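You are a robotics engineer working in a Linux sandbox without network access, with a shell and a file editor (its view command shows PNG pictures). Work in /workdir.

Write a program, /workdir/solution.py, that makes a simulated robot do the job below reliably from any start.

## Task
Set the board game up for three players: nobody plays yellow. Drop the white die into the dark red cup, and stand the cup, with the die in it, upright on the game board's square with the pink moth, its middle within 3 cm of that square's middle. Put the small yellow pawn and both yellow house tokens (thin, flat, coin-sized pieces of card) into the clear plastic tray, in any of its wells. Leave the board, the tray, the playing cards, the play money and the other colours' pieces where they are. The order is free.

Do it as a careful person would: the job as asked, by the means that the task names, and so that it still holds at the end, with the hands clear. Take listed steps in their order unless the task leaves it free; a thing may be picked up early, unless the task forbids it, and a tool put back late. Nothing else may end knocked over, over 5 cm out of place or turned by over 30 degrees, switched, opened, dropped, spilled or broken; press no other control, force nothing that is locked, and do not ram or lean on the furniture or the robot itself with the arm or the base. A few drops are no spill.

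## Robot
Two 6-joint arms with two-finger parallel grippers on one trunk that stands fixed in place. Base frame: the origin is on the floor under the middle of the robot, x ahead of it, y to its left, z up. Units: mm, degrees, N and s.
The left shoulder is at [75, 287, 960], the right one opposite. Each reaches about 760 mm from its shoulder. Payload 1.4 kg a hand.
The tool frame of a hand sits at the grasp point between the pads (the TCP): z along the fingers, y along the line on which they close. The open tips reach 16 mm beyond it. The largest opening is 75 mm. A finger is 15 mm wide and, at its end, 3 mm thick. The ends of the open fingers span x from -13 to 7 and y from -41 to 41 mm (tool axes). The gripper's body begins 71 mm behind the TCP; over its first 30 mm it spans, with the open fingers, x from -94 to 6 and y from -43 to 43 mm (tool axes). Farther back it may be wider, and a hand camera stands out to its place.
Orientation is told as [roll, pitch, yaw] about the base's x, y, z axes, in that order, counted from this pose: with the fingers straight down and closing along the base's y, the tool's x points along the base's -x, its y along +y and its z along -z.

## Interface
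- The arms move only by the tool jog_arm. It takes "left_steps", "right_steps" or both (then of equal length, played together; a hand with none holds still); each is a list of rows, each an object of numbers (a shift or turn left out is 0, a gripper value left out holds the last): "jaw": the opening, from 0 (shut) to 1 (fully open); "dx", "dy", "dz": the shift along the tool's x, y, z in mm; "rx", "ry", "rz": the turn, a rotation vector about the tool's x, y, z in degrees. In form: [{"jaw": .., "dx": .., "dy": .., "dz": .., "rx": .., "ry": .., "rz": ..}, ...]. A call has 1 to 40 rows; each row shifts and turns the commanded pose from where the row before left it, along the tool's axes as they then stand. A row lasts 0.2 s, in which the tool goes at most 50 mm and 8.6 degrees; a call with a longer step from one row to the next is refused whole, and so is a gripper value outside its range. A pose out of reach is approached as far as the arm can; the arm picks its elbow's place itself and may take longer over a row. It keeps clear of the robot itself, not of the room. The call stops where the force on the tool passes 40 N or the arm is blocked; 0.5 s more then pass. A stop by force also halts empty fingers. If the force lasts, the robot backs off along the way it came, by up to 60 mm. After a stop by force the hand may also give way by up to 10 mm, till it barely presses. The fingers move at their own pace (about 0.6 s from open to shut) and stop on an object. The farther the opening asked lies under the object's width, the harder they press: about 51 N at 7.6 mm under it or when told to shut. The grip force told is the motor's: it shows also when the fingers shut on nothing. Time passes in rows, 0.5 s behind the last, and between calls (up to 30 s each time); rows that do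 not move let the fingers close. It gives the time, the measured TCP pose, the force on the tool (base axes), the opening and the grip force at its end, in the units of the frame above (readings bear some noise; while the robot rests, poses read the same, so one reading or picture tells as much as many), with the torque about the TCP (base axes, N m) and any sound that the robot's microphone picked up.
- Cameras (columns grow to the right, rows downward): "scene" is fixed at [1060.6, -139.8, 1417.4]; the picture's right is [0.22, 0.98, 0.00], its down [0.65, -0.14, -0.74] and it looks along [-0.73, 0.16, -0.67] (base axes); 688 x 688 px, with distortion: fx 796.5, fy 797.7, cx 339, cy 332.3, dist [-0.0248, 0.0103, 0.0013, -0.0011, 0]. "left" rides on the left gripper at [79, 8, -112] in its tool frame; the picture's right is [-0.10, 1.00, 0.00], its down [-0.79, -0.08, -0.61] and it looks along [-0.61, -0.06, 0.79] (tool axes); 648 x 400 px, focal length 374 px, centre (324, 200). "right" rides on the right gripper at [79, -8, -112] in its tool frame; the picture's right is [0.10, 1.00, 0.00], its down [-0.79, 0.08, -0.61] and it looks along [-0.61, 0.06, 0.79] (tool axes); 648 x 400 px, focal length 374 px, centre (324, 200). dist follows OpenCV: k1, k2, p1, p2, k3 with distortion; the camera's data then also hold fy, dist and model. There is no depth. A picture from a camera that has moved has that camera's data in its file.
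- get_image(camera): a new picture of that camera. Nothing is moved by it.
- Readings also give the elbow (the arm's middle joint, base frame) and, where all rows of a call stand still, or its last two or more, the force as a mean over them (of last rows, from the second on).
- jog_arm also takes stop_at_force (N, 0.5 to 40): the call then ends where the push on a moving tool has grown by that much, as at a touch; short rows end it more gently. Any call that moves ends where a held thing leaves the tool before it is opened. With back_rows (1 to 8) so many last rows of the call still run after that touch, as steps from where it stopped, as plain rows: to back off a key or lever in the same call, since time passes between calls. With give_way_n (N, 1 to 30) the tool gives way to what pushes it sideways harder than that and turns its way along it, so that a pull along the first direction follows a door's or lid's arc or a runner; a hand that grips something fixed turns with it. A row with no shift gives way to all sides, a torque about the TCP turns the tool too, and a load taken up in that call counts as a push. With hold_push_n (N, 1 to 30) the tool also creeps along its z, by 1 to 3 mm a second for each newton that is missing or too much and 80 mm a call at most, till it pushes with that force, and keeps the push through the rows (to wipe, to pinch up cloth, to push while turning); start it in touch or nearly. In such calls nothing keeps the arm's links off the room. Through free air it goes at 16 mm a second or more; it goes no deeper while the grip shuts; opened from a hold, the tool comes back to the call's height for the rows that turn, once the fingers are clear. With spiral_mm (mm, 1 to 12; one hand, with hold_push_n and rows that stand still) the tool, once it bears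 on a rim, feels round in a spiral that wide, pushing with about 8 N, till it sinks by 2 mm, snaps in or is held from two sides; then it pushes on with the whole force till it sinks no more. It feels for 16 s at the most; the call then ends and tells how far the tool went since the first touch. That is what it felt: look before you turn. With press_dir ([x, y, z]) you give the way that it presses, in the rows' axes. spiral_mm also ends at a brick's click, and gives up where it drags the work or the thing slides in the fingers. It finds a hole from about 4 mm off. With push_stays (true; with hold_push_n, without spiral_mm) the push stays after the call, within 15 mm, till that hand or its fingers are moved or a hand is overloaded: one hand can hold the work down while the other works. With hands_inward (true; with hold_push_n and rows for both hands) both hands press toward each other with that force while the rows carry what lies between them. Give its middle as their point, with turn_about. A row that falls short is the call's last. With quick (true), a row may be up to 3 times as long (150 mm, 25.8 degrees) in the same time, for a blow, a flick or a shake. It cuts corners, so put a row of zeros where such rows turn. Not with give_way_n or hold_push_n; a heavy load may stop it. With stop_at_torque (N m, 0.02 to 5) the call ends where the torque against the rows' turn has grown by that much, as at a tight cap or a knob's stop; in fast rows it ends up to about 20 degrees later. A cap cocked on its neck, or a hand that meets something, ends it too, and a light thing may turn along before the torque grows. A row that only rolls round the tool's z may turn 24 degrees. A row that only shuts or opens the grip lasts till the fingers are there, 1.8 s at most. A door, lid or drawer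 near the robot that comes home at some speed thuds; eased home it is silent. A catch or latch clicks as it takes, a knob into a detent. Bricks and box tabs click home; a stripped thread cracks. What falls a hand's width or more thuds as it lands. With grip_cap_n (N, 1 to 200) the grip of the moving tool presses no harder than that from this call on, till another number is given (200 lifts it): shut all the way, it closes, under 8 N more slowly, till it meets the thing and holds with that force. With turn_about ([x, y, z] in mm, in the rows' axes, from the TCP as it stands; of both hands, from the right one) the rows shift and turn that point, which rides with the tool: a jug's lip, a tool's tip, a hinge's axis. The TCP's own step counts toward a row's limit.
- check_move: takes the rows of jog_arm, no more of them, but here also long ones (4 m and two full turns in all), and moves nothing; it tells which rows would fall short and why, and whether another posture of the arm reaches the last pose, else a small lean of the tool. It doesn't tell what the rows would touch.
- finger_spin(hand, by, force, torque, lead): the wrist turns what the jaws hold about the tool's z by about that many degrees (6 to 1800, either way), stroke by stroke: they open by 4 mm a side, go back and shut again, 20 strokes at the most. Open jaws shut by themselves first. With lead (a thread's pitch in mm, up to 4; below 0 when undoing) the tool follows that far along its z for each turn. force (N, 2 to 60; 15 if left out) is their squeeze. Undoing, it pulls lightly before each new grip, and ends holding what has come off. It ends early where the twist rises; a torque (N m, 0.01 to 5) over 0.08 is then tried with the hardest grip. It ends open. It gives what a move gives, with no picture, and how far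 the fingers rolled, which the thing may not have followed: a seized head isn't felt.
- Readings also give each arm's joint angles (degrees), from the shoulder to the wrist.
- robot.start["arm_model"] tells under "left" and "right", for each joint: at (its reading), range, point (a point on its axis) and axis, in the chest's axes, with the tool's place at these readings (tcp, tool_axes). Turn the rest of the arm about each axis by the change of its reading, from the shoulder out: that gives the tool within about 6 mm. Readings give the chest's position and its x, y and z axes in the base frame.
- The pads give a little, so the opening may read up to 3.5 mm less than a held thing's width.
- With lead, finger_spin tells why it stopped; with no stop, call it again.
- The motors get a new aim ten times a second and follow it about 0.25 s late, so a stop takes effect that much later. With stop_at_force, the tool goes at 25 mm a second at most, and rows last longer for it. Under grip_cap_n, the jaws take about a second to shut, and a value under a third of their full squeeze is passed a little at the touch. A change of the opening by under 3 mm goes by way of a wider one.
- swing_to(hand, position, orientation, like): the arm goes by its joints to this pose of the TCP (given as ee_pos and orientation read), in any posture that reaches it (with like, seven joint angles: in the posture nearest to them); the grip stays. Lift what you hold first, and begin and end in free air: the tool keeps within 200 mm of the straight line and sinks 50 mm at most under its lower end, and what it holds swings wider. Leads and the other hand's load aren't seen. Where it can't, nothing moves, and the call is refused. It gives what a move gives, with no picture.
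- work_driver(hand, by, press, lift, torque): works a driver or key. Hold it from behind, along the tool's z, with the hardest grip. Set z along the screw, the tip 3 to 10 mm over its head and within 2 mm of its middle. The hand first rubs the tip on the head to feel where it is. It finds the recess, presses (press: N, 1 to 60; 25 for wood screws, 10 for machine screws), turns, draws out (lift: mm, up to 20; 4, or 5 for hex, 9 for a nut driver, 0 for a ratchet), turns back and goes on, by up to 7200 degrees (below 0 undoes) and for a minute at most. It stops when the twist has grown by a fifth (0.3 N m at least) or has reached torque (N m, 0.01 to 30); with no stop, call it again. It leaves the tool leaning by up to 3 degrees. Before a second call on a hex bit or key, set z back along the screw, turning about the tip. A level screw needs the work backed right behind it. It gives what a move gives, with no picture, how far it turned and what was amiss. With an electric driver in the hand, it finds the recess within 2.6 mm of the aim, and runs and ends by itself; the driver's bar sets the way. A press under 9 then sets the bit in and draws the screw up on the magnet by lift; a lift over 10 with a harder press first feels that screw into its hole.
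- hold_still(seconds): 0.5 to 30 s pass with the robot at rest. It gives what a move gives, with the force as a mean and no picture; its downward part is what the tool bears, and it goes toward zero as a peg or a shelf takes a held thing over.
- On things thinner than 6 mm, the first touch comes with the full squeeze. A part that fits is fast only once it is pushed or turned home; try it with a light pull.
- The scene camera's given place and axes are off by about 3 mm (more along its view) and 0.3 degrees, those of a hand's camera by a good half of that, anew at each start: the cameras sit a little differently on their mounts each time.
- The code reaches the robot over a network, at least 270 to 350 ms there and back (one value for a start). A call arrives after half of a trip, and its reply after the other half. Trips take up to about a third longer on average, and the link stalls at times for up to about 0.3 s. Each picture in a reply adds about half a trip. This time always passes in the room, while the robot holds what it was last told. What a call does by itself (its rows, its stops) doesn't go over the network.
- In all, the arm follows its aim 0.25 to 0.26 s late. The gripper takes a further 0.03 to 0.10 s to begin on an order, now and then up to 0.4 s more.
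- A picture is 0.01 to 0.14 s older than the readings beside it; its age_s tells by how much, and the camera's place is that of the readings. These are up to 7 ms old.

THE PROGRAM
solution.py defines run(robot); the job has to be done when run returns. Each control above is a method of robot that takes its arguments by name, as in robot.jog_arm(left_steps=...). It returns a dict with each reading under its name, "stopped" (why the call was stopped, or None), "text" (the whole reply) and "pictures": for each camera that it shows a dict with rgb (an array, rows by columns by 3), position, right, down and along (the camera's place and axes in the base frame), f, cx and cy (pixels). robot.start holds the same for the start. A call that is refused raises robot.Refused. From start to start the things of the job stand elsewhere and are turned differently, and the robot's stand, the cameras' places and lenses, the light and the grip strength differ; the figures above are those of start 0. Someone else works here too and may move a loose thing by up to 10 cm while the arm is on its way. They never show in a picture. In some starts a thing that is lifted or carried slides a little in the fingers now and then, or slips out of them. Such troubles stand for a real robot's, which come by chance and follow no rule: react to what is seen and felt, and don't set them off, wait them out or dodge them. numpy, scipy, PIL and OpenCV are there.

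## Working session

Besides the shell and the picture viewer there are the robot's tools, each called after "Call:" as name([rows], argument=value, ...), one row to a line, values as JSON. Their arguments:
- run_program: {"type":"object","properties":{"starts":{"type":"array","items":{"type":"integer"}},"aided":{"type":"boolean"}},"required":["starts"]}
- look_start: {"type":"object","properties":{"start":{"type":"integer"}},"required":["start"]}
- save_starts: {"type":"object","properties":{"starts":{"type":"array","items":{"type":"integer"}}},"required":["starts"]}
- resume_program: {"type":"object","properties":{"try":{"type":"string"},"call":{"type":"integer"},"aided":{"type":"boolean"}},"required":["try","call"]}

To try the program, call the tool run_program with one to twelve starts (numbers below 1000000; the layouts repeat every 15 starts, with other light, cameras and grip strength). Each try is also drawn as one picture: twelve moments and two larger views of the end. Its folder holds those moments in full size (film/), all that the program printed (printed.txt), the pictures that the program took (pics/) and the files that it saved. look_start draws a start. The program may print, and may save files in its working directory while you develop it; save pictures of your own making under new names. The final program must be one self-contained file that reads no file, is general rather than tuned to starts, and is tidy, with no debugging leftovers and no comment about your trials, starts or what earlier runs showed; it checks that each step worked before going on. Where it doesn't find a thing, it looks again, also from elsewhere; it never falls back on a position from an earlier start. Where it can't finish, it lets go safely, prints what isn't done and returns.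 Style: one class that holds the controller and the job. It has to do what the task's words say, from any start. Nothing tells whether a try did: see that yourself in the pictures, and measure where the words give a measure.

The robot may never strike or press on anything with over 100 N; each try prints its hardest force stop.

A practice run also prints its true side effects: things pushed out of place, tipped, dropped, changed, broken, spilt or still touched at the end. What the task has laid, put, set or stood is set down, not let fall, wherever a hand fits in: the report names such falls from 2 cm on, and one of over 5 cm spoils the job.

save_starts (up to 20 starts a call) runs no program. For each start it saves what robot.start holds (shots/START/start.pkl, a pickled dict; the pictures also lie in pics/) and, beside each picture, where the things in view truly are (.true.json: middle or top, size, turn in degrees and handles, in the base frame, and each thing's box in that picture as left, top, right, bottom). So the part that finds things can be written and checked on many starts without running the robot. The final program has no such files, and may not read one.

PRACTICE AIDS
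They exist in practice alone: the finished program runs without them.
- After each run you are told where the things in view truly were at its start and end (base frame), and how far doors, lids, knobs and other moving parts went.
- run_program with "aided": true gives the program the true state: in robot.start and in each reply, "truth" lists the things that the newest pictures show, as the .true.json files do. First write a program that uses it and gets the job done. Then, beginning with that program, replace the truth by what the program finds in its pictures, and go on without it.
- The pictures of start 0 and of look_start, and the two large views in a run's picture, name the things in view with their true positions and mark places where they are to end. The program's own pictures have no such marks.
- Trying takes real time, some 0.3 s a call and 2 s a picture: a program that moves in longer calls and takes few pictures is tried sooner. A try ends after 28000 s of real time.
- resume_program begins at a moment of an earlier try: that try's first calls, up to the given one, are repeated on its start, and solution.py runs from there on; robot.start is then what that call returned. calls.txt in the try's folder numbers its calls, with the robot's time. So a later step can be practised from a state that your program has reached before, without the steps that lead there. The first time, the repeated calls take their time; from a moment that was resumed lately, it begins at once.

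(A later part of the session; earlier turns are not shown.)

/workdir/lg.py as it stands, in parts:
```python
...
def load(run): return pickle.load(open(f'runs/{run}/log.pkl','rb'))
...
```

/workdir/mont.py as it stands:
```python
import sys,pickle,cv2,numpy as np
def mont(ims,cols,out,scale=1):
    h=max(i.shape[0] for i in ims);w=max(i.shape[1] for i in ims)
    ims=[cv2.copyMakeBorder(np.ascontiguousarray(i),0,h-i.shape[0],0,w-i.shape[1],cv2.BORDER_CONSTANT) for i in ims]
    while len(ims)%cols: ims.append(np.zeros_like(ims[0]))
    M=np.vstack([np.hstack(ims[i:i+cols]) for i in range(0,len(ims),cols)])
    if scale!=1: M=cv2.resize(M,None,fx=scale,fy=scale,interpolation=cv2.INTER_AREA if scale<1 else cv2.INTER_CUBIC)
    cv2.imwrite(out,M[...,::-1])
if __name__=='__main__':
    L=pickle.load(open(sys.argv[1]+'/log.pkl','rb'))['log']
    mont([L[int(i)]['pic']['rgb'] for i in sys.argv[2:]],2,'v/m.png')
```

```bash
cd /workdir; sed -n 380,720p src/40_ctrl.py; cat src_dev.py
```

```text
        self.command[hand] = pose

    def withdraw(self):
        """Takes the busy hand up and back to its parking place."""
        if self.busy:
            with suppress(Setback):
                self.rise(self.busy, TRAVEL_Z)
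                self.jog(self.busy, [PARK[self.busy]], stride=45, rest=0)
            self.park(self.busy)
            self.busy = None

    # ------------------------------------------------------------ planning

    def ranked(self, hands, poses, costs, opening, ignore=None):
        """Yields hand and pose for the poses that are in reach and clear of things, the best first."""
        poses, costs = np.array(poses), np.array(costs, float)
        options = []
        for hand in hands:
            effort = strain(hand, poses)
            reached = np.flatnonzero(effort < 1)
            if not len(reached):
                continue
            gap = self.clearance(in_base(poses[reached], hand_points(opening)), ignore)
            yaw, change_of_hands = (self.command[hand][5], 0) if hand == self.busy else (0, 4)
            cost = costs[reached] + 2 * np.maximum(12 - gap, 0) + 80 * np.maximum(effort[reached] - 0.88, 0) \
                + 0.04 * np.abs(poses[reached, 5] - yaw) + change_of_hands
            for pose in (pose for tried, pose in self.spoilt if tried == hand):
                cost += 20 * np.maximum(1 - np.linalg.norm((poses[reached] - pose) / LIKE_POSES, axis=1), 0)
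            options += [(cost[i], hand, poses[reached[i]]) for i in np.flatnonzero(gap > 1)]
        for _, hand, pose in sorted(options, key=lambda option: option[0]):
            yield hand, pose

    def best(self, *choices):
        for option in self.ranked(*choices):
            return option
        raise Setback("no clear pose is in reach")

    def needs_sliding(self, thing):
        return thing.kind in SLIDES and self.in_tray(self.place_of(thing), CRAMPED)

    def plan_approach(self, thing, plan_release):
        """Hand and pose for getting at a thing; if there are none, the thing has to be found anew."""
        try:
            return self.plan_touch(thing) if self.needs_sliding(thing) else self.plan_grasp(thing, plan_release)
        except Setback:
            self.dismiss(thing)
            raise

    def plan_grasp(self, thing, plan_release):
        """The best grasp from which the same hand can go on to let the thing go."""
        grip = GRIPS[thing.kind]
        poses, costs = [], []
        for angle, along, cost in grip.holds:
            xy, yaw = self.place_of(thing) + along * heading(thing.yaw), wrapped(thing.yaw + angle)
            for pitch in (0, -6, -12, -18, -24, -32):
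                if thing.kind == "cup":
                    pose = pose_with(HELD_RIM, at_height(xy, TABLE_Z + CUP_HEIGHT), (0, pitch, yaw))
                elif thing.kind == "token":
                    # The middle of the pads' ends; of leaning pads only the low corner reaches a token.
                    pose = touching_pose((min(-4 - pitch / 2, 2.5), 0, TIP), xy, (0, pitch, yaw))
                else:
                    pose = touching_pose((-2, 0, TIP - 5), xy, (0, pitch, yaw))
                tips = in_base(pose, [(0, side * grip.opening / 2, TIP) for side in (-1, 1)])
                overhang = max(self.border_x("edge", xy[1]) + 8 - tips[:, 0].min(), 0)
                poses.append(pose)
                costs.append(cost + grip.pitch_cost * abs(pitch - grip.pitch)
                             + overhang * (3 if thing.kind == "token" else 0.3))
        dead_ends = set()
        for hand, pose in self.ranked(HANDS, poses, costs, grip.opening, thing):
            if (hand, pose[4]) not in dead_ends:
                with suppress(Setback):
                    plan_release(hand, pose)
                    return hand, pose
                dead_ends.add((hand, pose[4]))
        raise Setback(f"no hand can take the {thing.kind} to its place")

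    def way_out(self, token):
        """The direction in which a token finds the most room: in a well if it is perched, else on the table."""
        ways = heading(np.arange(0, 360, 10)).T
        ends = at_height(self.place_of(token) + SLIDES[token.kind] * ways, TABLE_Z)
        room = np.minimum(self.clearance(ends[:, None], token), ends[:, 0] - self.border_x("edge", ends[:, 1]))
        return ways[np.argmax(room * [self.in_tray(end[:2]) == (token.kind == PERCHED) for end in ends])]

    def plan_touch(self, token):
        """Shut fingertips on top of a token: on its middle if they fit there, else toward its free side."""
        place, way = self.place_of(token), self.way_out(token)
        options = list(product((0, 3, 6, 9), (0, -10, -20, -30), range(-120, 121, 10)))
        poses = [touching_pose((6 * (pitch < 0), 0, TIP), place + off * way, (0, pitch, yaw))
                 for off, pitch, yaw in options]
        poses = raised(np.array(poses), KINDS[token.kind].top + 0.5)
        return self.best(HANDS, poses, [off ** 2 / 4 - pitch / 2 for off, pitch, _ in options], 0, token)

    def plan_in_cup(self, hand, _grasp):
        """The fingers' wedge stands upright in the cup's mouth."""
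        mouth = at_height(self.place_of(self.known("cup")), TABLE_Z + CUP_HEIGHT)
        leans = [(0, pitch, yaw) for pitch in (-18, -24, -30) for yaw in range(-120, 121, 15)]
        poses = [pose_with((-8, 0, -6), mouth, lean) for lean in leans]
        return self.best([hand], poses, [-lean[1] for lean in leans], DIE_SIDE, self.known("cup"))[1]

    def plan_on_moth(self, hand, grasp):
        """The cup keeps the pitch that it was taken with, and so stays upright."""
        foot = at_height(self.place_of(self.known("moth")), TABLE_Z + 1)
        cup_foot = HELD_RIM + tool_axes(grasp).T @ (0, 0, -CUP_HEIGHT)
        poses = [pose_with(cup_foot, foot, (0, grasp[4], yaw)) for yaw in range(-120, 121, 15)]
        cup = next(iter(self.every("cup")), None)
        return self.best([hand], poses, np.zeros(len(poses)), FULL_OPENING, cup)[1]

    def plan_in_tray(self, hand, _grasp):
        """A free spot on a well's floor, rather over the grey table, where yellow things show."""
        tray = self.known("tray")
        spots = np.array([np.add(middle, (x, y)) for middle, half in WELLS
                          for x in np.arange(20 - half[0], half[0] - 19, 10.5)
                          for y in np.arange(20 - half[1], half[1] - 19, 12.5)])
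        spots = self.place_of(tray) + spots @ plane_turn(tray.yaw).T
        room = self.clearance(at_height(spots, TABLE_Z)[:, None])
        on_stripe = spots[:, 0] > self.border_x("stripe", spots[:, 1]) - 20
        spot_costs = 1.5 * np.maximum(30 - room, 0) + 15 * on_stripe
        poses, costs = [], []
        for pitch in (0, -10, -20, -30):
            for yaw in range(-90, 91, 30):
                # Just clear of the floor, since the light tray slides at a touch.
                low = raised(touching_pose((0, 0, TIP), (0, 0), (0, pitch, yaw)), TRAY_FLOOR + 4 - pitch / 8)
                poses += list(low + np.pad(spots, ((0, 0), (0, 4))))
                costs += list(spot_costs - 0.3 * pitch)
        return self.best([hand], poses, costs, 30)[1]

    # ------------------------------------------------------------ picking and placing

    def close_in(self, kind, plan_release):
        """Brings a hand to just above a thing of a kind, looking again at each stage of the way."""
        thing = self.known(kind)
        for _ in range(4):
            hand, pose = self.plan_approach(thing, plan_release)
            for close in (False, True):
                self.approach = hand, pose
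                grip = SHUT_FINGERS if self.needs_sliding(thing) else GRIPS[thing.kind]
                self.travel(hand, raised(pose, grip.over + 16) if close else lookout(pose), grip.opening)
                self.look(hand)
                thing, aimed = self.known(kind, self.place_of(thing)), pose
                new_hand, pose = self.plan_approach(thing, plan_release)
                if new_hand != hand or distance(pose, aimed) > 40:
                    break
            else:
                ready = thing.last_look == self.looks and self.needs_sliding(thing) == (grip is SHUT_FINGERS)
                if ready and np.linalg.norm((pose - aimed)[:3]) < 12 and np.abs(pose - aimed)[3:].max() < 16:
                    return hand, pose, thing
        raise Setback(f"the {thing.kind} does not show from close by")

    def slide(self, hand, pose, token):
        """Draws a token along under the shut fingertips, and looks where it has got to."""
        stroke = (SLIDES[token.kind] + SLIDING_LAG) * self.way_out(token)
        if not self.lower(hand, pose, SHUT_FINGERS.over):
            raise Setback("the fingers did not get down onto the token")
        self.touch_down(hand)
        self.jog(hand, [self.command[hand] + np.pad(stroke, (0, 4))], stride=4)
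        self.forget(token)
        self.rise(hand, TABLE_Z + 80)
        self.look(hand)

    def holding(self):
        least, most = GRIPS[self.load.kind].widths
        return least < self.opening(self.load.hand) < most

    def pick(self, hand, pose, thing):
        kind, grip = thing.kind, GRIPS[thing.kind]
        self.unsettle(thing, 10)
        if not self.lower(hand, pose, grip.over):
            raise Setback(f"the fingers did not get down beside the {kind}")
        if kind != "cup":
            self.touch_down(hand)
        self.load = SimpleNamespace(kind=kind, hand=hand, grasp=pose, taken_at=self.true_pose(hand))
        self.forget(thing)
        if kind == "token":
            self.seat_tips(hand)
        self.grip(hand, grip.shut, grip_cap_n=grip.force)
        self.check_load()
        self.go(hand, self.load.taken_at, raised(self.load.taken_at, 15 + SAG), stride=8)
        self.check_load()

    def carry(self, pose, least_lift):
        """Takes the load to above a pose, as low as the things on the way allow."""
        hand, start = self.load.hand, self.true_pose(self.load.hand)
        points = hand_points(self.opening(hand) + 10)
        if self.load.kind == "cup":
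            grasp = self.load.grasp
            outline = cup_outline(in_base(grasp, HELD_RIM)[0, :2])
            points = np.vstack([points, (outline - grasp[:3]) @ tool_axes(grasp)])
        for z in np.arange(pose[2] + least_lift, TRAVEL_Z + 40, 3):
            way = at_least(np.linspace(start, pose, 20), z)
            if self.clearance(in_base(way, points)).min() > 12:
                break
        self.rise(hand, z)
        self.go(hand, way[-1], stride=20)

    def check_load(self):
        if not self.holding():
            raise Setback(f"the {self.load.kind} is not in the fingers")

    def release(self):
        """Opens just enough to let go, and draws the fingers straight up."""
        load, self.load = self.load, None
        self.grip(load.hand, FULL_OPENING if load.kind == "cup" else self.opening(load.hand) + 10)
        self.go(load.hand, raised(self.true_pose(load.hand), GRIPS[load.kind].over + 30), stride=8)

    def let_go_safely(self):
        """Puts what a hand may still hold back where it was taken, and looks around from there."""
        if not self.load:
            return
        self.die_in_cup = self.die_in_cup and self.load.kind != "cup"
        with suppress(Setback, self.robot.Refused):
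            self.reading = self.robot.hold_still(seconds=1.0)
            if self.holding():
                pose = raised(self.load.taken_at, 2)
                self.carry(pose, 15)
                self.lower(self.load.hand, pose, 10)
        with suppress(Setback, self.robot.Refused):
            self.release()
            self.look(self.busy)

    def bring(self, plan_release, kind, least_lift, cameras):
        """Carries the load over its target, and on if that turns out to have moved."""
        for _ in range(4):
            aimed = plan_release(self.load.hand, self.load.grasp)
            place = self.place_of(self.known(kind))
            self.carry(aimed, least_lift)
            self.check_load()
            for camera in cameras:
                self.look(camera, [kind])
                if self.known(kind).last_look == self.looks:
                    break
            shift = self.place_of(self.known(kind)) - place
            if np.linalg.norm(shift) < 8:
                return aimed + np.r_[shift, 0, 0, 0, 0]
        raise Setback(f"the {kind} does not stay in one place")

    # ------------------------------------------------------------ the job

    def drop_die(self):
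        self.search("moth")
        self.search("cup")
        if self.die_released and self.peek_into_cup():
            return
        self.search("die")
        if self.loose("die"):
            self.pick(*self.close_in("die", self.plan_in_cup))
            self.die_released = False
            hand = self.load.hand
            pose = self.bring(self.plan_in_cup, "cup", 42, [hand, "scene"])
            if self.known("cup").last_look != self.looks or not self.lower(hand, pose, 30):
                raise Setback("the fingers did not find the cup's mouth")
            self.check_load()
            self.release()
            self.die_released = True
            self.unsettle(self.known("cup"), 5)
        if not self.peek_into_cup():
            raise Setback("the die does not show in the cup")

    def peek_into_cup(self):
        """Looks down into the cup, from up to three sides; notes and tells whether the die shows."""
        xy = self.place_of(self.known("cup"))
        sight = np.add(CAMERA, 250 * turn([0, -20, 0])[:, 2])
        leans = [(0, pitch, yaw) for pitch in (8, 4, 0) for yaw in range(-120, 121, 15)]
        poses = [pose_with(sight, at_height(xy, TABLE_Z), lean) for lean in leans]
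        yaws = []
        for hand, pose in self.ranked(HANDS, poses, [-lean[1] for lean in leans], FULL_OPENING):
            if not self.die_in_cup and len(yaws) < 3 and all(abs(pose[5] - yaw) >= 45 for yaw in yaws):
                yaws.append(pose[5])
                with suppress(Setback):
                    self.travel(hand, pose, FULL_OPENING)
                self.die_in_cup = shows_die_in_cup(self.corrected(self.shoot(hand)), xy)
        return self.die_in_cup

    def stand_cup(self):
        self.search("moth")
        self.search("cup")
        if self.cup_is_on_moth():
            return
        self.pick(*self.close_in("cup", self.plan_on_moth))
        pose = self.bring(self.plan_on_moth, "moth", 18, ["scene"])
        self.lower(self.load.hand, raised(pose, self.load.taken_at[2] - self.load.grasp[2]), 8)
        self.touch_down(self.load.hand)
        self.check_load()
        self.release()

    def stow(self, kind):
        self.search("tray")
        self.search(kind)
        if self.all_stowed(kind):
            return
        hand, pose, thing = self.close_in(kind, self.plan_in_tray)
        if self.needs_sliding(thing):
            self.slide(hand, pose, thing)
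            return
        self.pick(hand, pose, thing)
        pose = self.bring(self.plan_in_tray, "tray", 24, ["scene"])
        if not self.lower(hand, pose, 14):
            raise Setback("the fingers did not get down to the tray's floor")
        self.check_load()
        self.release()
        self.look(hand)

    def cup_is_on_moth(self):
        return any(distance(self.place_of(cup), self.place_of(moth)) < 18
                   for cup in self.every("cup") for moth in self.every("moth"))

    def open_steps(self):
        """What is not yet done, and the step that does it."""
        steps = [("the die is not in the cup", self.die_in_cup, self.drop_die),
                 ("the cup is not on the moth square", self.cup_is_on_moth(), self.stand_cup),
                 ("a yellow token is not in the tray", self.all_stowed("token"), partial(self.stow, "token")),
                 ("the yellow pawn is not in the tray", self.all_stowed("pawn"), partial(self.stow, "pawn"))]
        return {lack: step for lack, done, step in steps if not done}

    def set_up(self):
        """Works through the open steps; one that fails three times makes way for the others."""
        for hand in HANDS:
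            self.park(hand)
        tries = Counter()
        while True:
            self.withdraw()
            self.look("scene")
            steps = self.open_steps()
            lack = min(steps, key=lambda lack: tries[lack] // 3, default=None)
            if lack is None or tries[lack] >= 12:
                break
            tries[lack] += 1
            self.approach = None
            try:
                steps[lack]()
            except (Setback, self.robot.Refused) as trouble:
                print(f"Setback: {trouble}.")
                self.spoilt += [self.approach] if self.approach else []
                self.let_go_safely()
        print("Not done: " + "; ".join(steps) + "." if steps else "The game is set up for three players.")


def run(robot):
    BoardGameSetter(robot).set_up()


# ======== dev hooks
import pickle, time
np.set_printoptions(precision=1,suppress=True,linewidth=220)
_NAMES=dict(token='yellow house token',pawn='yellow pawn',die='die',cup='dice cup',moth='pink moth square',tray='clear game tray')
class Dbg(BoardGameSetter):
    n=0; log=[]; truth={}; ev=[]
    def add_unknowns(s,spreads,values=0.0):
        r=BoardGameSetter.add_unknowns(s,spreads,values); s.ev.append(('add',r,np.array(spreads,float),s.state[r].copy())); return r
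    def unsettle(s,t,sp):
        BoardGameSetter.unsettle(s,t,sp); s.ev.append(('uns',t.slots,sp))
    def absorb(s,rows,miss,noise):
        s.ev.append(('abs',rows.copy(),miss+rows@s.state,noise,miss.copy(),s.surprise(rows,miss,noise))); BoardGameSetter.absorb(s,rows,miss,noise)
    def slide(s,h,p,t):
        print('== slide',t.kind,s.place_of(t),s.way_out(t)); BoardGameSetter.slide(s,h,p,t)
    def shoot(s,camera):
        g=s.robot.get_image(camera=camera); s.n+=1
        s.tr=g.get('truth')
        class R:
            def get_image(_,camera): return g
        real=s.robot; s.robot=R()
        try: shot=BoardGameSetter.shoot(s,camera)
        finally: s.robot=real
        v=s.corrected(shot)
        s.ev.append(('look',camera,s.n)+(() if camera=='scene' else (s.read_pose(camera),np.array(s.reading[camera+'_joint angles']),s.command[camera].copy())))
        s.log.append(dict(cam=camera,pic=g['pictures'][camera],place=v.place,axes=v.axes,clear=v.clear.copy(),truth=s.tr,things=[(t.kind,s.place_of(t)) for t in s.things]))
        print(f'[{s.n} {camera} t={s.reading["clock"]}]', '' if camera=='scene' else s.true_pose(camera).round(0))
        return shot
    def look(s,camera,kinds=None):
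        t0=time.process_time(); BoardGameSetter.look(s,camera,kinds); out=[]
        for t in s.things:
            if t.last_look==s.looks:
                e=''
                T=[q for q in (s.tr['things'] if isinstance(s.tr,dict) else s.tr or []) if q['name']==_NAMES.get(t.kind,'yellow house token')]
                if T:
                    q=min(T,key=lambda q:distance(q.get('centre',q.get('top')),s.place_of(t))); e=f" e{s.place_of(t)-q.get('centre',q.get('top'))[:2]}"
                out.append(f"{t.kind}{s.place_of(t).round(0)}{'' if t.kind in('token','cup','moth') else round(t.yaw)} s{t.score:.2f}{e}")
        print('    ',' | '.join(out),'  unseen:',[t.kind for t in s.things if t.last_look!=s.looks],f'{time.process_time()-t0:.1f}s')
    def touch_down(s,hand):
        z=s.true_pose(hand); BoardGameSetter.touch_down(s,hand); print('  touch',(s.true_pose(hand)-z),'lag',round(s.lag(hand),1))
    def lower(s,hand,pose,over):
        r=BoardGameSetter.lower(s,hand,pose,over); print('  lower',hand,pose,'miss',s.true_pose(hand)-pose,'lag',s.read_pose(hand)-s.command[hand],r); return r
    def grip(s,hand,opening,**o):
        w=s.opening(hand); a=s.true_pose(hand); BoardGameSetter.grip(s,hand,opening,**o); print('  grip',hand,w,'->',s.opening(hand),'slide',(s.true_pose(hand)-a)[:2]@plane_turn(a[5]))
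    def carry(s,pose,lift):
        h=s.load.hand; w=s.opening(h); BoardGameSetter.carry(s,pose,lift); print('  carried',s.load.kind,s.true_pose(h),'w',w,s.opening(h))
    def seat_tips(s,h):
        a=s.true_pose(h); T=[]
        def jog(*A,**K):
            BoardGameSetter.jog(s,*A,**K); T.append(round(float(tool_axes(s.read_pose(h))[:,0]@s.reading[h+'_wrist_torque']),2))
        s.jog=jog
        try: BoardGameSetter.seat_tips(s,h)
        finally: del s.jog
        s.seated=s.true_pose(h); print('  seat',T,'roll',s.seated[3].round(1),'pitch',round(a[4]),'yaw',round(a[5]),'F',s.reading[h+'_wrist_force'])
    def close_in(s,kind,plan):
        print('== pick',kind); return BoardGameSetter.close_in(s,kind,plan)
    def peek_into_cup(s):
        r=BoardGameSetter.peek_into_cup(s); print('  peek',r); return r
def run(robot):
    import contextlib
    real=robot
    class Spy:
        def __getattr__(_,k): return getattr(real,k)
        def jog_arm(_,**k):
            r=real.jog_arm(**k)
            if r['stopped']: print('STOP',r['stopped'][:150])
            return r
    s=Dbg(Spy()); out=open('dev.txt','w')
    try:
        with contextlib.redirect_stdout(out): s.set_up()
    finally:
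        out.close(); pickle.dump(s.log,open('log.pkl','wb')); pickle.dump((s.ev,s.error_slots,real.start['arm_model']),open('ev.pkl','wb'))
        print(''.join(l for l in open('dev.txt') if l.startswith(('Setback','Not done','The game','STOP'))))
```

```bash
cd /workdir; cat sm.py a10.py vw.py pv.py; ls runs/034_start12; cut -c1-260 runs/034_start12/dev.txt | head -120
```

```text
import sys,re,glob
for d in sys.argv[1:]:
  for f in sorted(glob.glob(f'runs/{d}*/dev.txt')):
    print('---',f.split('/')[1]); o=''
    for l in open(f):
        l=re.sub(r' +',' ',l.strip())
        if l.startswith('== pick'): o+='\n '+l[8:]
        elif l.startswith('['): o+=' '+l.split()[1][0].upper()
        elif l.startswith('grip'): o+=' g'+l.split('->')[1].replace(' slide ','').strip()
        elif l.startswith('seat'): o+=' '+l.split(' F ')[0]
        elif l.startswith('carried'): o+=' c'+str(round(float(l.split('[')[1].split()[2])))
        elif l.startswith('lower') and l.endswith('False'): o+=' LOWERFAIL'
        elif l.startswith(('peek','Setb','STOP','Not')): o+=' <'+l[:90]+'>'
    print(o[1:])
import re,glob,sys
rows=[]
for d in sorted(sum((glob.glob(f'runs/{r}_*') for r in sys.argv[1:]),[]),key=lambda d:(int(d.split('start')[1])%15,d)):
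    try: T=open(d+'/dev.txt').read()
    except: continue
    out=[]
    for part in T.split('== pick ')[1:]:
        kind=part.split()[0]; g=re.search(r'grip (\w+) [\d.]+ -> ([\d.]+) slide',part)
        if not g: continue
        slip=re.search(r'stopped in row (\d+).*left the tool',part); miss='not in the fingers' in part
        seat=re.search(r'seat (\[.*?\]) roll (\S+) pitch (\S+) yaw (\S+)',part)
        c=re.search(r'carried.* w (\S+) (\S+)',part)
        tag=f"{kind[0].upper()}{g[1][0]}{g[2]}"+(f"(p{seat[3]}y{seat[4]})" if seat else '')+(f">{c[2]}" if c and c[2]!=g[2] else '')+(f" SLIP{slip[1]}" if slip else ' MISS' if miss else '')
        out.append(tag)
    s=int(d.split('start')[1]); print(s%15,d[5:8],s,' | '.join(out))
import sys,pickle,cv2,numpy as np
from mont import mont
L=pickle.load(open(f'runs/{sys.argv[1]}/log.pkl','rb'))
ims=[]
for a in sys.argv[2:]:
    im=L[int(a)-1]['pic']['rgb'].copy()
    if im.shape[0]>400: im=im[250:650,20:668].copy()
    im=(255*(im/255.)**.75).astype(np.uint8)
    cv2.putText(im,a,(5,25),0,.8,(255,255,0),2); ims.append(im)
mont(ims,3 if len(ims)>4 else 2,'v/m.png',0.8 if len(ims)>4 else 1)
import sys,glob,cv2,numpy as np
from mont import mont
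ims=[]
for a in sys.argv[2:]:
    f=glob.glob(f'runs/{sys.argv[1]}/pics/{int(a):03d}_*.png')[0]
    im=cv2.imread(f)[...,::-1].copy()
    if im.shape[0]>400: im=im[250:650,20:668].copy()
    im=(255*(im/255.)**.75).astype(np.uint8)
    cv2.putText(im,a,(5,25),0,.8,(255,255,0),2); ims.append(im)
mont(ims,3 if len(ims)>4 else 2,'v/m.png',0.8 if len(ims)>4 else 1)
calls.txt
dev.txt
ev.pkl
film
film.png
log.pkl
pics
printed.txt
solution.py
[1 scene t=3.0] 
     cup[ 420. -170.] s0.93 e[-13.2  -7.7] | moth[ 533. -225.] s0.52 e[-11.6  -6. ] | tray[561.  53.]-1 s0.78 e[-8.8 -6.5] | token[376. 144.] s0.65 e[-12.4  -6.2] | token[377. 288.] s0.62 e[-12.6  -6.2] | pawn[413.  47.]89 s0.79 e[-12.1  -5.9] | die[435. -57.]
== pick token
  perch at [474.5 125. ] [-88.  70.]
[2 left t=11.1] [356. 144. 887.   0.   0.   0.]
     token[387. 146.] s0.95 e[-0.6 -3.5] | token[390. 290.] s0.96 e[-0.4 -4.4] | pawn[424.  50.]91 s0.86 e[-1.2 -3. ] | die[445. -53.]25 s0.87 e[-2.  -2.6]   unseen: ['cup', 'moth', 'tray'] 1.7s
[3 left t=16.8] [384. 145. 790.  -1.  -1.  -0.]
     token[388. 147.] s1.26 e[ 0.3 -2.9] | pawn[425.  51.]90 s0.91 e[-0.1 -2.1]   unseen: ['cup', 'moth', 'tray', 'token', 'die'] 1.9s
  lower left [384.3 147.1 756.    0.    0.    0. ] miss [ 0.5  1.  -0.6  0.  -0.   0. ] lag [ 2.1 -1.4  4.6 -0.3 -0.4  0.1] True
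  touch [ 0.3 -0.4 -1.2 -0.1 -0.1  0. ] lag 13.4
  seat [0.01, -0.11] roll 0.5 pitch 0 yaw 0 F [2.3, -1.1, 6.2]
  grip left 38.1 -> 19.6 slide [ 0.  -0.2]
  carried token [475.  126.  812.   -0.6 -11.9   0. ] w 19.6 19.6
[4 scene t=39.5] 
     tray[571.  57.]-1 s0.79 e[ 0.5 -2.5]   unseen: ['cup', 'moth', 'token', 'pawn', 'die'] 1.2s
  lower left [476.5 129.  785.9   0.  -12.    0. ] miss [-1.   1.3 -2.   0.1  0.1 -0.1] lag [ 0.  -1.   3.6 -0.3 -0.3  0.3] True
  grip left 19.6 -> 29.4 slide [0.3 0. ]
[5 left t=49.1] [472. 131. 817.   1. -11.  -1.]
     token[498. 130.] s0.91 e[ 3.3 -3.9]   unseen: ['cup', 'moth', 'tray', 'token', 'pawn', 'die'] 2.0s
[6 scene t=56.8] 
     cup[ 430. -165.] s0.92 e[-3.1 -2.7] | moth[ 542. -220.] s1.00 e[-2.9 -1.4] | tray[571.  57.]-1 s0.81 e[ 0.6 -2.9] | token[390. 290.] s0.96 e[ 0.1 -3.9] | pawn[424.  51.]90 s0.91 e[-0.6 -2.3] | die[445. -52.]25 s0.87 e[-1.6 -2.3] | token[495. 131.] s0.91 e
== pick token
  perch at [483.1  28.6] [-87. -30.]
[7 left t=64.8] [367. 291. 888.  -0.   1.   1.]
     token[390. 290.] s0.97 e[-0.4 -3.9] | token[495. 130.] s0.69 e[-0.4 -3.6]   unseen: ['cup', 'moth', 'tray', 'pawn', 'die'] 2.1s
[8 left t=70.7] [387. 290. 789.  -0.  -0.   0.]
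     token[390. 290.] s1.27 e[-0.3 -3.7] | token[495. 130.] s0.79 e[-0.5 -3.6]   unseen: ['cup', 'moth', 'tray', 'pawn', 'die'] 2.1s
  lower left [385.7 290.3 756.    0.    0.    0. ] miss [ 1.5  0.6  1.   0.  -0.2 -0. ] lag [ 3.3  0.1  5.4 -0.2 -0.6  0.3] True
  touch [ 0.1 -0.2 -0.4  0.   0.   0. ] lag 10.0
  seat [0.21, -0.03, -0.14] roll -0.2 pitch 0 yaw 0 F [1.0, -1.1, 4.6]
  grip left 38.3 -> 15.2 slide [0.  0.6]
Setback: the token is not in the fingers.
  grip left 15.1 -> 25.0 slide [ 0.  -0.9]
[9 left t=92.7] [385. 292. 794.  -0.   2.  -0.]
     token[495. 131.] s0.75 e[-0.4 -3.5]   unseen: ['cup', 'moth', 'tray', 'pawn', 'die'] 2.2s
[10 scene t=100.6] 
     cup[ 430. -166.] s0.93 e[-2.8 -3.9] | moth[ 543. -221.] s1.00 e[-2.1 -2.4] | tray[570.  57.]-1 s0.79 e[ 0.5 -3.4] | pawn[424.  50.]90 s0.91 e[-0.9 -3.3] | die[446. -54.]25 s0.87 e[-1.4 -3.6] | token[494. 131.] s0.75 e[-0.7 -3.3]   unseen: [] 6.0s
[11 left t=110.7] [376.  13. 925.   1.   2.   1.]
     cup[ 430. -166.] s0.89 e[-3.3 -4.5] | pawn[423.  49.]90 s0.86 e[-1.8 -3.7] | die[445. -54.]25 s0.90 e[-2.3 -4.1]   unseen: ['moth', 'tray', 'token'] 2.1s
[12 left t=115.7] [375. 188. 923.  -0.  -0.   0.]
     pawn[424.  49.]91 s0.88 e[-1.5 -3.8] | token[494. 131.] s0.70 e[-1.1 -3.5]   unseen: ['cup', 'moth', 'tray', 'die'] 2.2s
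[13 right t=124.6] [ 374. -171.  926.    0.   -0.   -0.]
     cup[ 430. -164.] s0.88 e[-2.9 -2.2] | die[445. -53.]25 s0.85 e[-2.3 -2.8]   unseen: ['moth', 'tray', 'pawn', 'token'] 2.6s
[14 left t=133.7] [374. 370. 926.  -0.   0.   1.]
        unseen: ['cup', 'moth', 'tray', 'pawn', 'die', 'token'] 1.4s
[15 right t=141.5] [ 371. -331.  927.   -1.   -0.   -1.]
     cup[ 431. -165.] s0.86 e[-2.3 -2.9]   unseen: ['moth', 'tray', 'pawn', 'die', 'token'] 2.7s
[16 left t=150.8] [374. 497. 926.   0.  -1.   0.]
        unseen: ['cup', 'moth', 'tray', 'pawn', 'die', 'token'] 1.3s
[17 left t=157.0] [444.  15. 925.   1. -15.  -1.]
     token[494. 132.] s0.88 e[-1.1 -2.2]   unseen: ['cup', 'moth', 'tray', 'pawn', 'die'] 1.7s
[18 left t=161.4] [446. 187. 922.  -0. -18.   0.]
     token[494. 132.] s0.79 e[-0.5 -2.4]   unseen: ['cup', 'moth', 'tray', 'pawn', 'die'] 1.7s
[19 right t=170.9] [ 442. -171.  926.   -2.  -19.   -1.]
     moth[ 542. -220.] s0.57 e[-2.5 -0.8]   unseen: ['cup', 'tray', 'pawn', 'die', 'token'] 2.4s
[20 left t=180.6] [441. 372. 925.   0. -17.  -1.]
        unseen: ['cup', 'moth', 'tray', 'pawn', 'die', 'token'] 1.4s
[21 right t=189.5] [ 444. -332.  925.   -2.  -18.   -1.]
     moth[ 542. -220.] s0.58 e[-2.5 -1. ]   unseen: ['cup', 'tray', 'pawn', 'die', 'token'] 3.0s
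[22 left t=200.0] [441. 497. 927.   0. -18.  -1.]
        unseen: ['cup', 'moth', 'tray', 'pawn', 'die', 'token'] 1.4s
== pick token
Setback: no token is in sight.
[23 scene t=205.9] 
     cup[ 431. -165.] s0.86 e[-2.3 -3. ] | moth[ 543. -220.] s0.58 e[-2.5 -1.2] | tray[570.  57.]-1 s0.79 e[-0.1 -2.9] | pawn[423.  50.]91 s0.88 e[-1.8 -2.6] | die[445. -53.]25 s0.85 e[-2.2 -3. ] | token[494. 131.] s0.79 e[-1.1 -2.6]   unseen: [] 5.2s
[24 left t=215.0] [373.  13. 925.   1.   2.   1.]
     cup[ 430. -165.] s0.88 e[-2.6 -3.3] | pawn[423.  50.]90 s0.85 e[-2.1 -2.6] | die[445. -53.]25 s0.92 e[-2.4 -3.2]   unseen: ['moth', 'tray', 'token'] 2.4s
[25 left t=220.1] [374. 187. 923.  -0.   0.   0.]
     pawn[423.  50.]92 s0.88 e[-1.7 -2.6] | token[494. 132.] s0.67 e[-1.2 -2.5]   unseen: ['cup', 'moth', 'tray', 'die'] 2.0s
[26 right t=228.8] [ 373. -170.  926.   -1.   -1.   -1.]
     cup[ 432. -164.] s0.92 e[-1.  -1.7] | moth[ 543. -219.] s0.56 e[-2.5 -0.4] | die[446. -51.]25 s0.87 e[-0.8 -1.1]   unseen: ['tray', 'pawn', 'token'] 1.9s
[27 left t=237.1] [374. 371. 928.  -0.   0.   1.]
        unseen: ['cup', 'moth', 'tray', 'pawn', 'die', 'token'] 1.6s
[28 right t=245.1] [ 375. -331.  926.   -1.   -0.   -1.]
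     cup[ 432. -164.] s0.90 e[-1.  -1.9]   unseen: ['moth', 'tray', 'pawn', 'die', 'token'] 2.7s
[29 left t=254.3] [375. 497. 926.  -0.  -1.   0.]
        unseen: ['cup', 'moth', 'tray', 'pawn', 'die', 'token'] 1.6s
[30 left t=260.8] [441.  15. 925.   1. -15.  -1.]
     token[495. 133.] s0.87 e[-0.3 -0.9]   unseen: ['cup', 'moth', 'tray', 'pawn', 'die'] 1.9s
[31 left t=265.4] [446. 187. 922.  -0. -18.   0.]
     token[495. 133.] s0.81 e[ 0.2 -1. ]   unseen: ['cup', 'moth', 'tray', 'pawn', 'die'] 1.7s
[32 right t=274.9] [ 446. -173.  926.   -2.  -18.   -0.]
     moth[ 543. -219.] s0.57 e[-2.4 -0. ]   unseen: ['cup', 'tray', 'pawn', 'die', 'token'] 2.8s
[33 left t=285.1] [441. 370. 925.  -0. -17.  -1.]
        unseen: ['cup', 'moth', 'tray', 'pawn', 'die', 'token'] 1.6s
[34 right t=294.1] [ 444. -331.  927.   -2.  -17.   -0.]
     moth[ 543. -219.] s0.59 e[-2.4 -0.1]   unseen: ['cup', 'tray', 'pawn', 'die', 'token'] 3.1s
[35 left t=304.6] [442. 496. 927.  -0. -18.  -1.]
        unseen: ['cup', 'moth', 'tray', 'pawn', 'die', 'token'] 1.8s
== pick token
Setback: no token is in sight.
[36 scene t=311.1] 
     cup[ 432. -164.] s0.90 e[-1.1 -1.8] | moth[ 543. -219.] s0.59 e[-2.3 -0.1] | tray[571.  59.]-1 s0.79 e[ 1.  -1.2] | pawn[424.  52.]92 s0.88 e[-0.8 -0.7] | die[446. -51.]25 s0.87 e[-0.9 -1. ] | token[495. 133.] s0.81 e[-0.2 -0.7]   unseen: [] 6.6s
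[37 left t=321.5] [375.  14. 927.   1.   2.   1.]
     cup[ 432. -164.] s0.88 e[-1.3 -1.9] | pawn[424.  52.]90 s0.85 e[-0.9 -0.8] | die[446. -51.]25 s0.91 e[-1.2 -1.2]   unseen: ['moth', 'tray', 'token'] 2.3s
[38 left t=326.6] [377. 187. 924.  -0.   0.   0.]
     pawn[424.  52.]90 s0.88 e[-0.7 -0.9] | token[495. 133.] s0.67 e[-0.2 -0.6]   unseen: ['cup', 'moth', 'tray', 'die'] 2.0s
[39 right t=335.4] [ 377. -172.  926.   -1.   -1.   -1.]
     cup[ 432. -163.] s0.91 e[-0.9 -1.5] | moth[ 542. -219.] s0.55 e[-2.6 -0.4] | die[446. -51.]25 s0.87 e[-1.  -0.7]   unseen: ['tray', 'pawn', 'token'] 2.2s
[40 left t=344.0] [374. 368. 927.  -0.   0.   0.]
        unseen: ['cup', 'moth', 'tray', 'pawn', 'die', 'token'] 1.8s
[41 right t=352.1] [ 374. -331.  926.   -0.   -0.   -1.]
     cup[ 432. -164.] s0.91 e[-0.9 -1.7]   unseen: ['moth', 'tray', 'pawn', 'die', 'token'] 2.7s
[42 left t=361.5] [376. 497. 927.  -0.  -1.  -0.]
        unseen: ['cup', 'moth', 'tray', 'pawn', 'die', 'token'] 1.5s
[43 left t=368.0] [443.  15. 927.   1. -15.  -2.]
     token[495. 134.] s0.88 e[-0.4 -0.5]   unseen: ['cup', 'moth', 'tray', 'pawn', 'die'] 2.1s
[44 left t=372.8] [446. 188. 921.  -1. -18.   0.]
     token[495. 133.] s0.81 e[ 0.1 -0.6]   unseen: ['cup', 'moth', 'tray', 'pawn', 'die'] 2.2s
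[45 right t=382.8] [ 444. -171.  926.   -2.  -18.   -0.]
     moth[ 542. -219.] s0.57 e[-2.6 -0.2]   unseen: ['cup', 'tray', 'pawn', 'die', 'token'] 2.1s
[46 left t=392.4] [443. 370. 926.  -0. -17.  -1.]
        unseen: ['cup', 'moth', 'tray', 'pawn', 'die', 'token'] 1.5s
[47 right t=401.3] [ 441. -331.  926.   -2.  -17.   -0.]
     moth[ 542. -219.] s0.59 e[-2.5 -0.3]   unseen: ['cup', 'tray', 'pawn', 'die', 'token'] 3.0s
[48 left t=411.7] [444. 498. 928.   0. -18.  -1.]
        unseen: ['cup', 'moth', 'tray', 'pawn', 'die', 'token'] 1.4s
== pick token
Setback: no token is in sight.
[49 scene t=417.7] 
```

```bash
cd /workdir; python a10.py 027 029 031 032 034 2>&1 | tail -150
```

```text
0 029 120 Dr12.7 | Cr60.6 | Tl19.5(p1y0) | Tl19.7(p0y0) | Pl25.7>25.8
0 032 0 Tl19.3(p0y0) | Tl19.7(p0y0) SLIP6
1 027 106 Dl12.2 | Dl12.2 | Cr60.1 | Tl19.4(p1y0) | Tl19.4(p0y0) | Pl25.3
1 031 121 Dl12.6 | Cr60.4>61.3 | Tl19.5(p0y0) | Tl19.8(p0y0) SLIP5 | Tl19.4(p0y-120) | Pl12.2
2 027 107 Dr12.7 | Cr60.1 | Tl19.3(p1y0) | Tl19.1(p0y0) SLIP5 | Pl25.9>25.8
2 031 122 Dl12.7>11.9 | Cr59.9 | Tl19.4(p1y0) | Tl19.3(p0y0) | Pl25.3>25.7
3 027 108 Dr12.4 | Cr60.1 | Tl19.6(p0y0)>14.9 SLIP4 | Tl19.4(p0y0) | Tl19.0(p0y0)>19.2 SLIP5 | Pl25.7 | Tl19.0(p-32y0)
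3 031 123 Dr12.4 | Cr60.2 | Tl19.1(p1y0) | Tl19.5(p0y0) | Pl25.8>25.7
3 032 3 Tl15.5(p-24y0) MISS | Tl15.1(p-6y0) MISS | Tl19.4(p-18y0) | Tl19.7(p0y0)
3 034 3 Tl19.4(p0y0) | Tl19.5(p0y0) | Tl19.3(p1y0)
4 027 109 Dr12.7 | Cr61.4 | Tl19.6(p0y0) | Tl19.6(p1y0) | Pl25.5>25.4
4 031 124 Dr12.7 | Cr60.7 | Tl19.5(p0y0) SLIP6 | Tl19.5(p0y0) | Pl25.6>25.5
5 027 110 Cr60.1 | Tl19.5(p0y0) | Tl19.3(p0y0) | Pl25.6 | Dr12.6
5 031 125 Dl12.4 | Cr60.2 | Tl19.3(p0y0) | Tl19.7(p1y0) | Pl25.5
5 032 5 Tl20.0(p0y-15) | Tl19.5(p0y-15) SLIP4 | Tl19.6(p0y75)
6 029 111 Dl12.5 | Cr59.8>60.2 | Tl19.5(p0y15) | Tl19.8(p0y0) | Pl26.0>25.9
6 031 126 Dl12.4 | Cr60.0>59.9 | Tl19.4(p0y15) | Tl19.4(p0y0) | Pl25.7
7 029 112 Dl12.3 | Cr60.8 | Tl19.5(p0y15) | Tl19.4(p0y0) | Pl25.9
7 031 127 Dl12.7 | Cr60.8 | Tl19.5(p0y15) | Tl19.3(p0y0) | Pl25.8
7 034 7 Tl19.4(p0y-105) | Tl19.6(p0y0)
8 029 113 Dl12.6 | Cr60.4 | Tl19.5(p0y-15) | Tl19.7(p0y0) | Pl25.7
8 031 128 Dl12.6 | Cr60.6 | Tl19.7(p1y0) | Tl15.8(p0y0) MISS | Tl19.3(p0y0) | Pl25.3
9 029 114 Dr12.6 | Cr60.7 | Tl19.5(p0y0) SLIP8 | Tl19.9(p1y0)>15.0 SLIP9 | Tl19.3(p-6y0) | Pl26.1
9 031 129 Dl12.2 | Cr62.0 | Tl19.6(p0y0) SLIP7 | Tl19.3(p0y0) | Pl25.8>25.6
9 032 9 Tl19.5(p0y0) SLIP8 | Tl19.3(p0y0)
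10 029 115 Dl12.6 | Cr61.2>61.6 | Tl19.2(p1y-45) | Tl19.6(p0y0) | Pl25.3
10 031 130 Dl12.5 | Cr61.0 | Tl19.4(p1y-45) | Tl19.2(p0y0) | Pl25.4
10 034 10 Tl19.7(p0y0) | Tl16.4(p0y-45) MISS | Tl19.2(p0y0) SLIP7
11 029 116 Dr12.7 | Cr60.8 | Tl19.8(p0y15) | Tl19.8(p0y0) | Pl25.6
11 031 131 Dl12.3>12.2 | Cr60.8 | Tl19.5(p0y15) | Tl19.6(p0y0) SLIP11 | Tl19.3(p0y0) | Pl25.5
12 027 102 Dr12.4>12.5 | Cr60.6 | Tl19.4(p-1y0) | Tl19.6(p0y0) | Pl25.6>25.5
12 029 117 Dr12.8 | Cr60.7>60.2 | Tl19.5(p0y0)>15.5 SLIP12 | Tl19.3(p0y0) | Pl25.7>25.5
12 031 132 Cr60.7 | Tl19.1(p0y0) | Tl19.4(p0y0) | Pl25.5
12 034 12 Tl19.6(p0y0) | Tl15.2(p0y0) MISS
13 029 118 Dl12.4>12.3 | Cr60.6 | Tl20.2(p0y0) | Tl19.8(p0y0) | Pl26.0
14 029 119 Dl12.3 | Cr61.5 | Tl19.5(p0y0) | Tl19.4(p0y0) | Pl26.0
```

```bash
cd /workdir; python vw.py 034_start12 8 9 10 20; python - <<'E'
import pickle,numpy as np
L=pickle.load(open('runs/034_start12/log.pkl','rb'))
for i in (7,8,9,10):
    t=L[i]['truth']; T=t['things'] if isinstance(t,dict) else t
    print(i+1,[ (q['name'],q.get('centre'),q.get('size')) for q in T if 'yellow house' in q['name']])
E
grep -n "" runs/034_start12/calls.txt | sed -n 30,60p | cut -c1-260
```

```text
8 [('yellow house token', [495.0, 134.0, 744.0], [21.0, 21.0, 1.0]), ('yellow house token', [390.0, 294.0, 740.0], [21.0, 21.0, 1.0])]
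9 [('yellow house token', [495.0, 134.0, 744.0], [21.0, 21.0, 1.0]), ('yellow house token', [716.0, 280.0, 740.0], [21.0, 21.0, 1.0])]
10 [('yellow house token', [495.0, 134.0, 744.0], [21.0, 21.0, 1.0]), ('yellow house token', [716.0, 280.0, 740.0], [21.0, 21.0, 1.0])]
11 [('yellow house token', [495.0, 134.0, 744.0], [21.0, 21.0, 1.0]), ('yellow house token', [716.0, 280.0, 740.0], [21.0, 21.0, 1.0])]
30:30 64.8 s jog_arm
31:31 65.1 s get_image
32:32 68.5 s jog_arm
33:33 70.7 s jog_arm
34:34 71.0 s get_image
35:35 75.1 s jog_arm
36:36 76.8 s jog_arm
37:37 78.0 s jog_arm
38:38 79.9 s jog_arm
39:39 81.3 s jog_arm
40:40 83.1 s jog_arm
41:41 86.4 s jog_arm
42:42 88.2 s hold_still
43:43 90.2 s jog_arm
44:44 92.7 s jog_arm
45:45 93.0 s get_image
46:46 97.1 s jog_arm
47:47 99.6 s jog_arm
48:48 100.6 s swing_to
49:49 101.0 s get_image
50:50 110.7 s jog_arm
51:51 111.1 s get_image
52:52 115.7 s jog_arm
53:53 116.0 s get_image
54:54 120.8 s jog_arm
55:55 121.8 s swing_to
56:56 124.6 s jog_arm
57:57 125.0 s get_image
58:58 130.0 s jog_arm
59:59 131.0 s swing_to
60:60 133.7 s jog_arm
```

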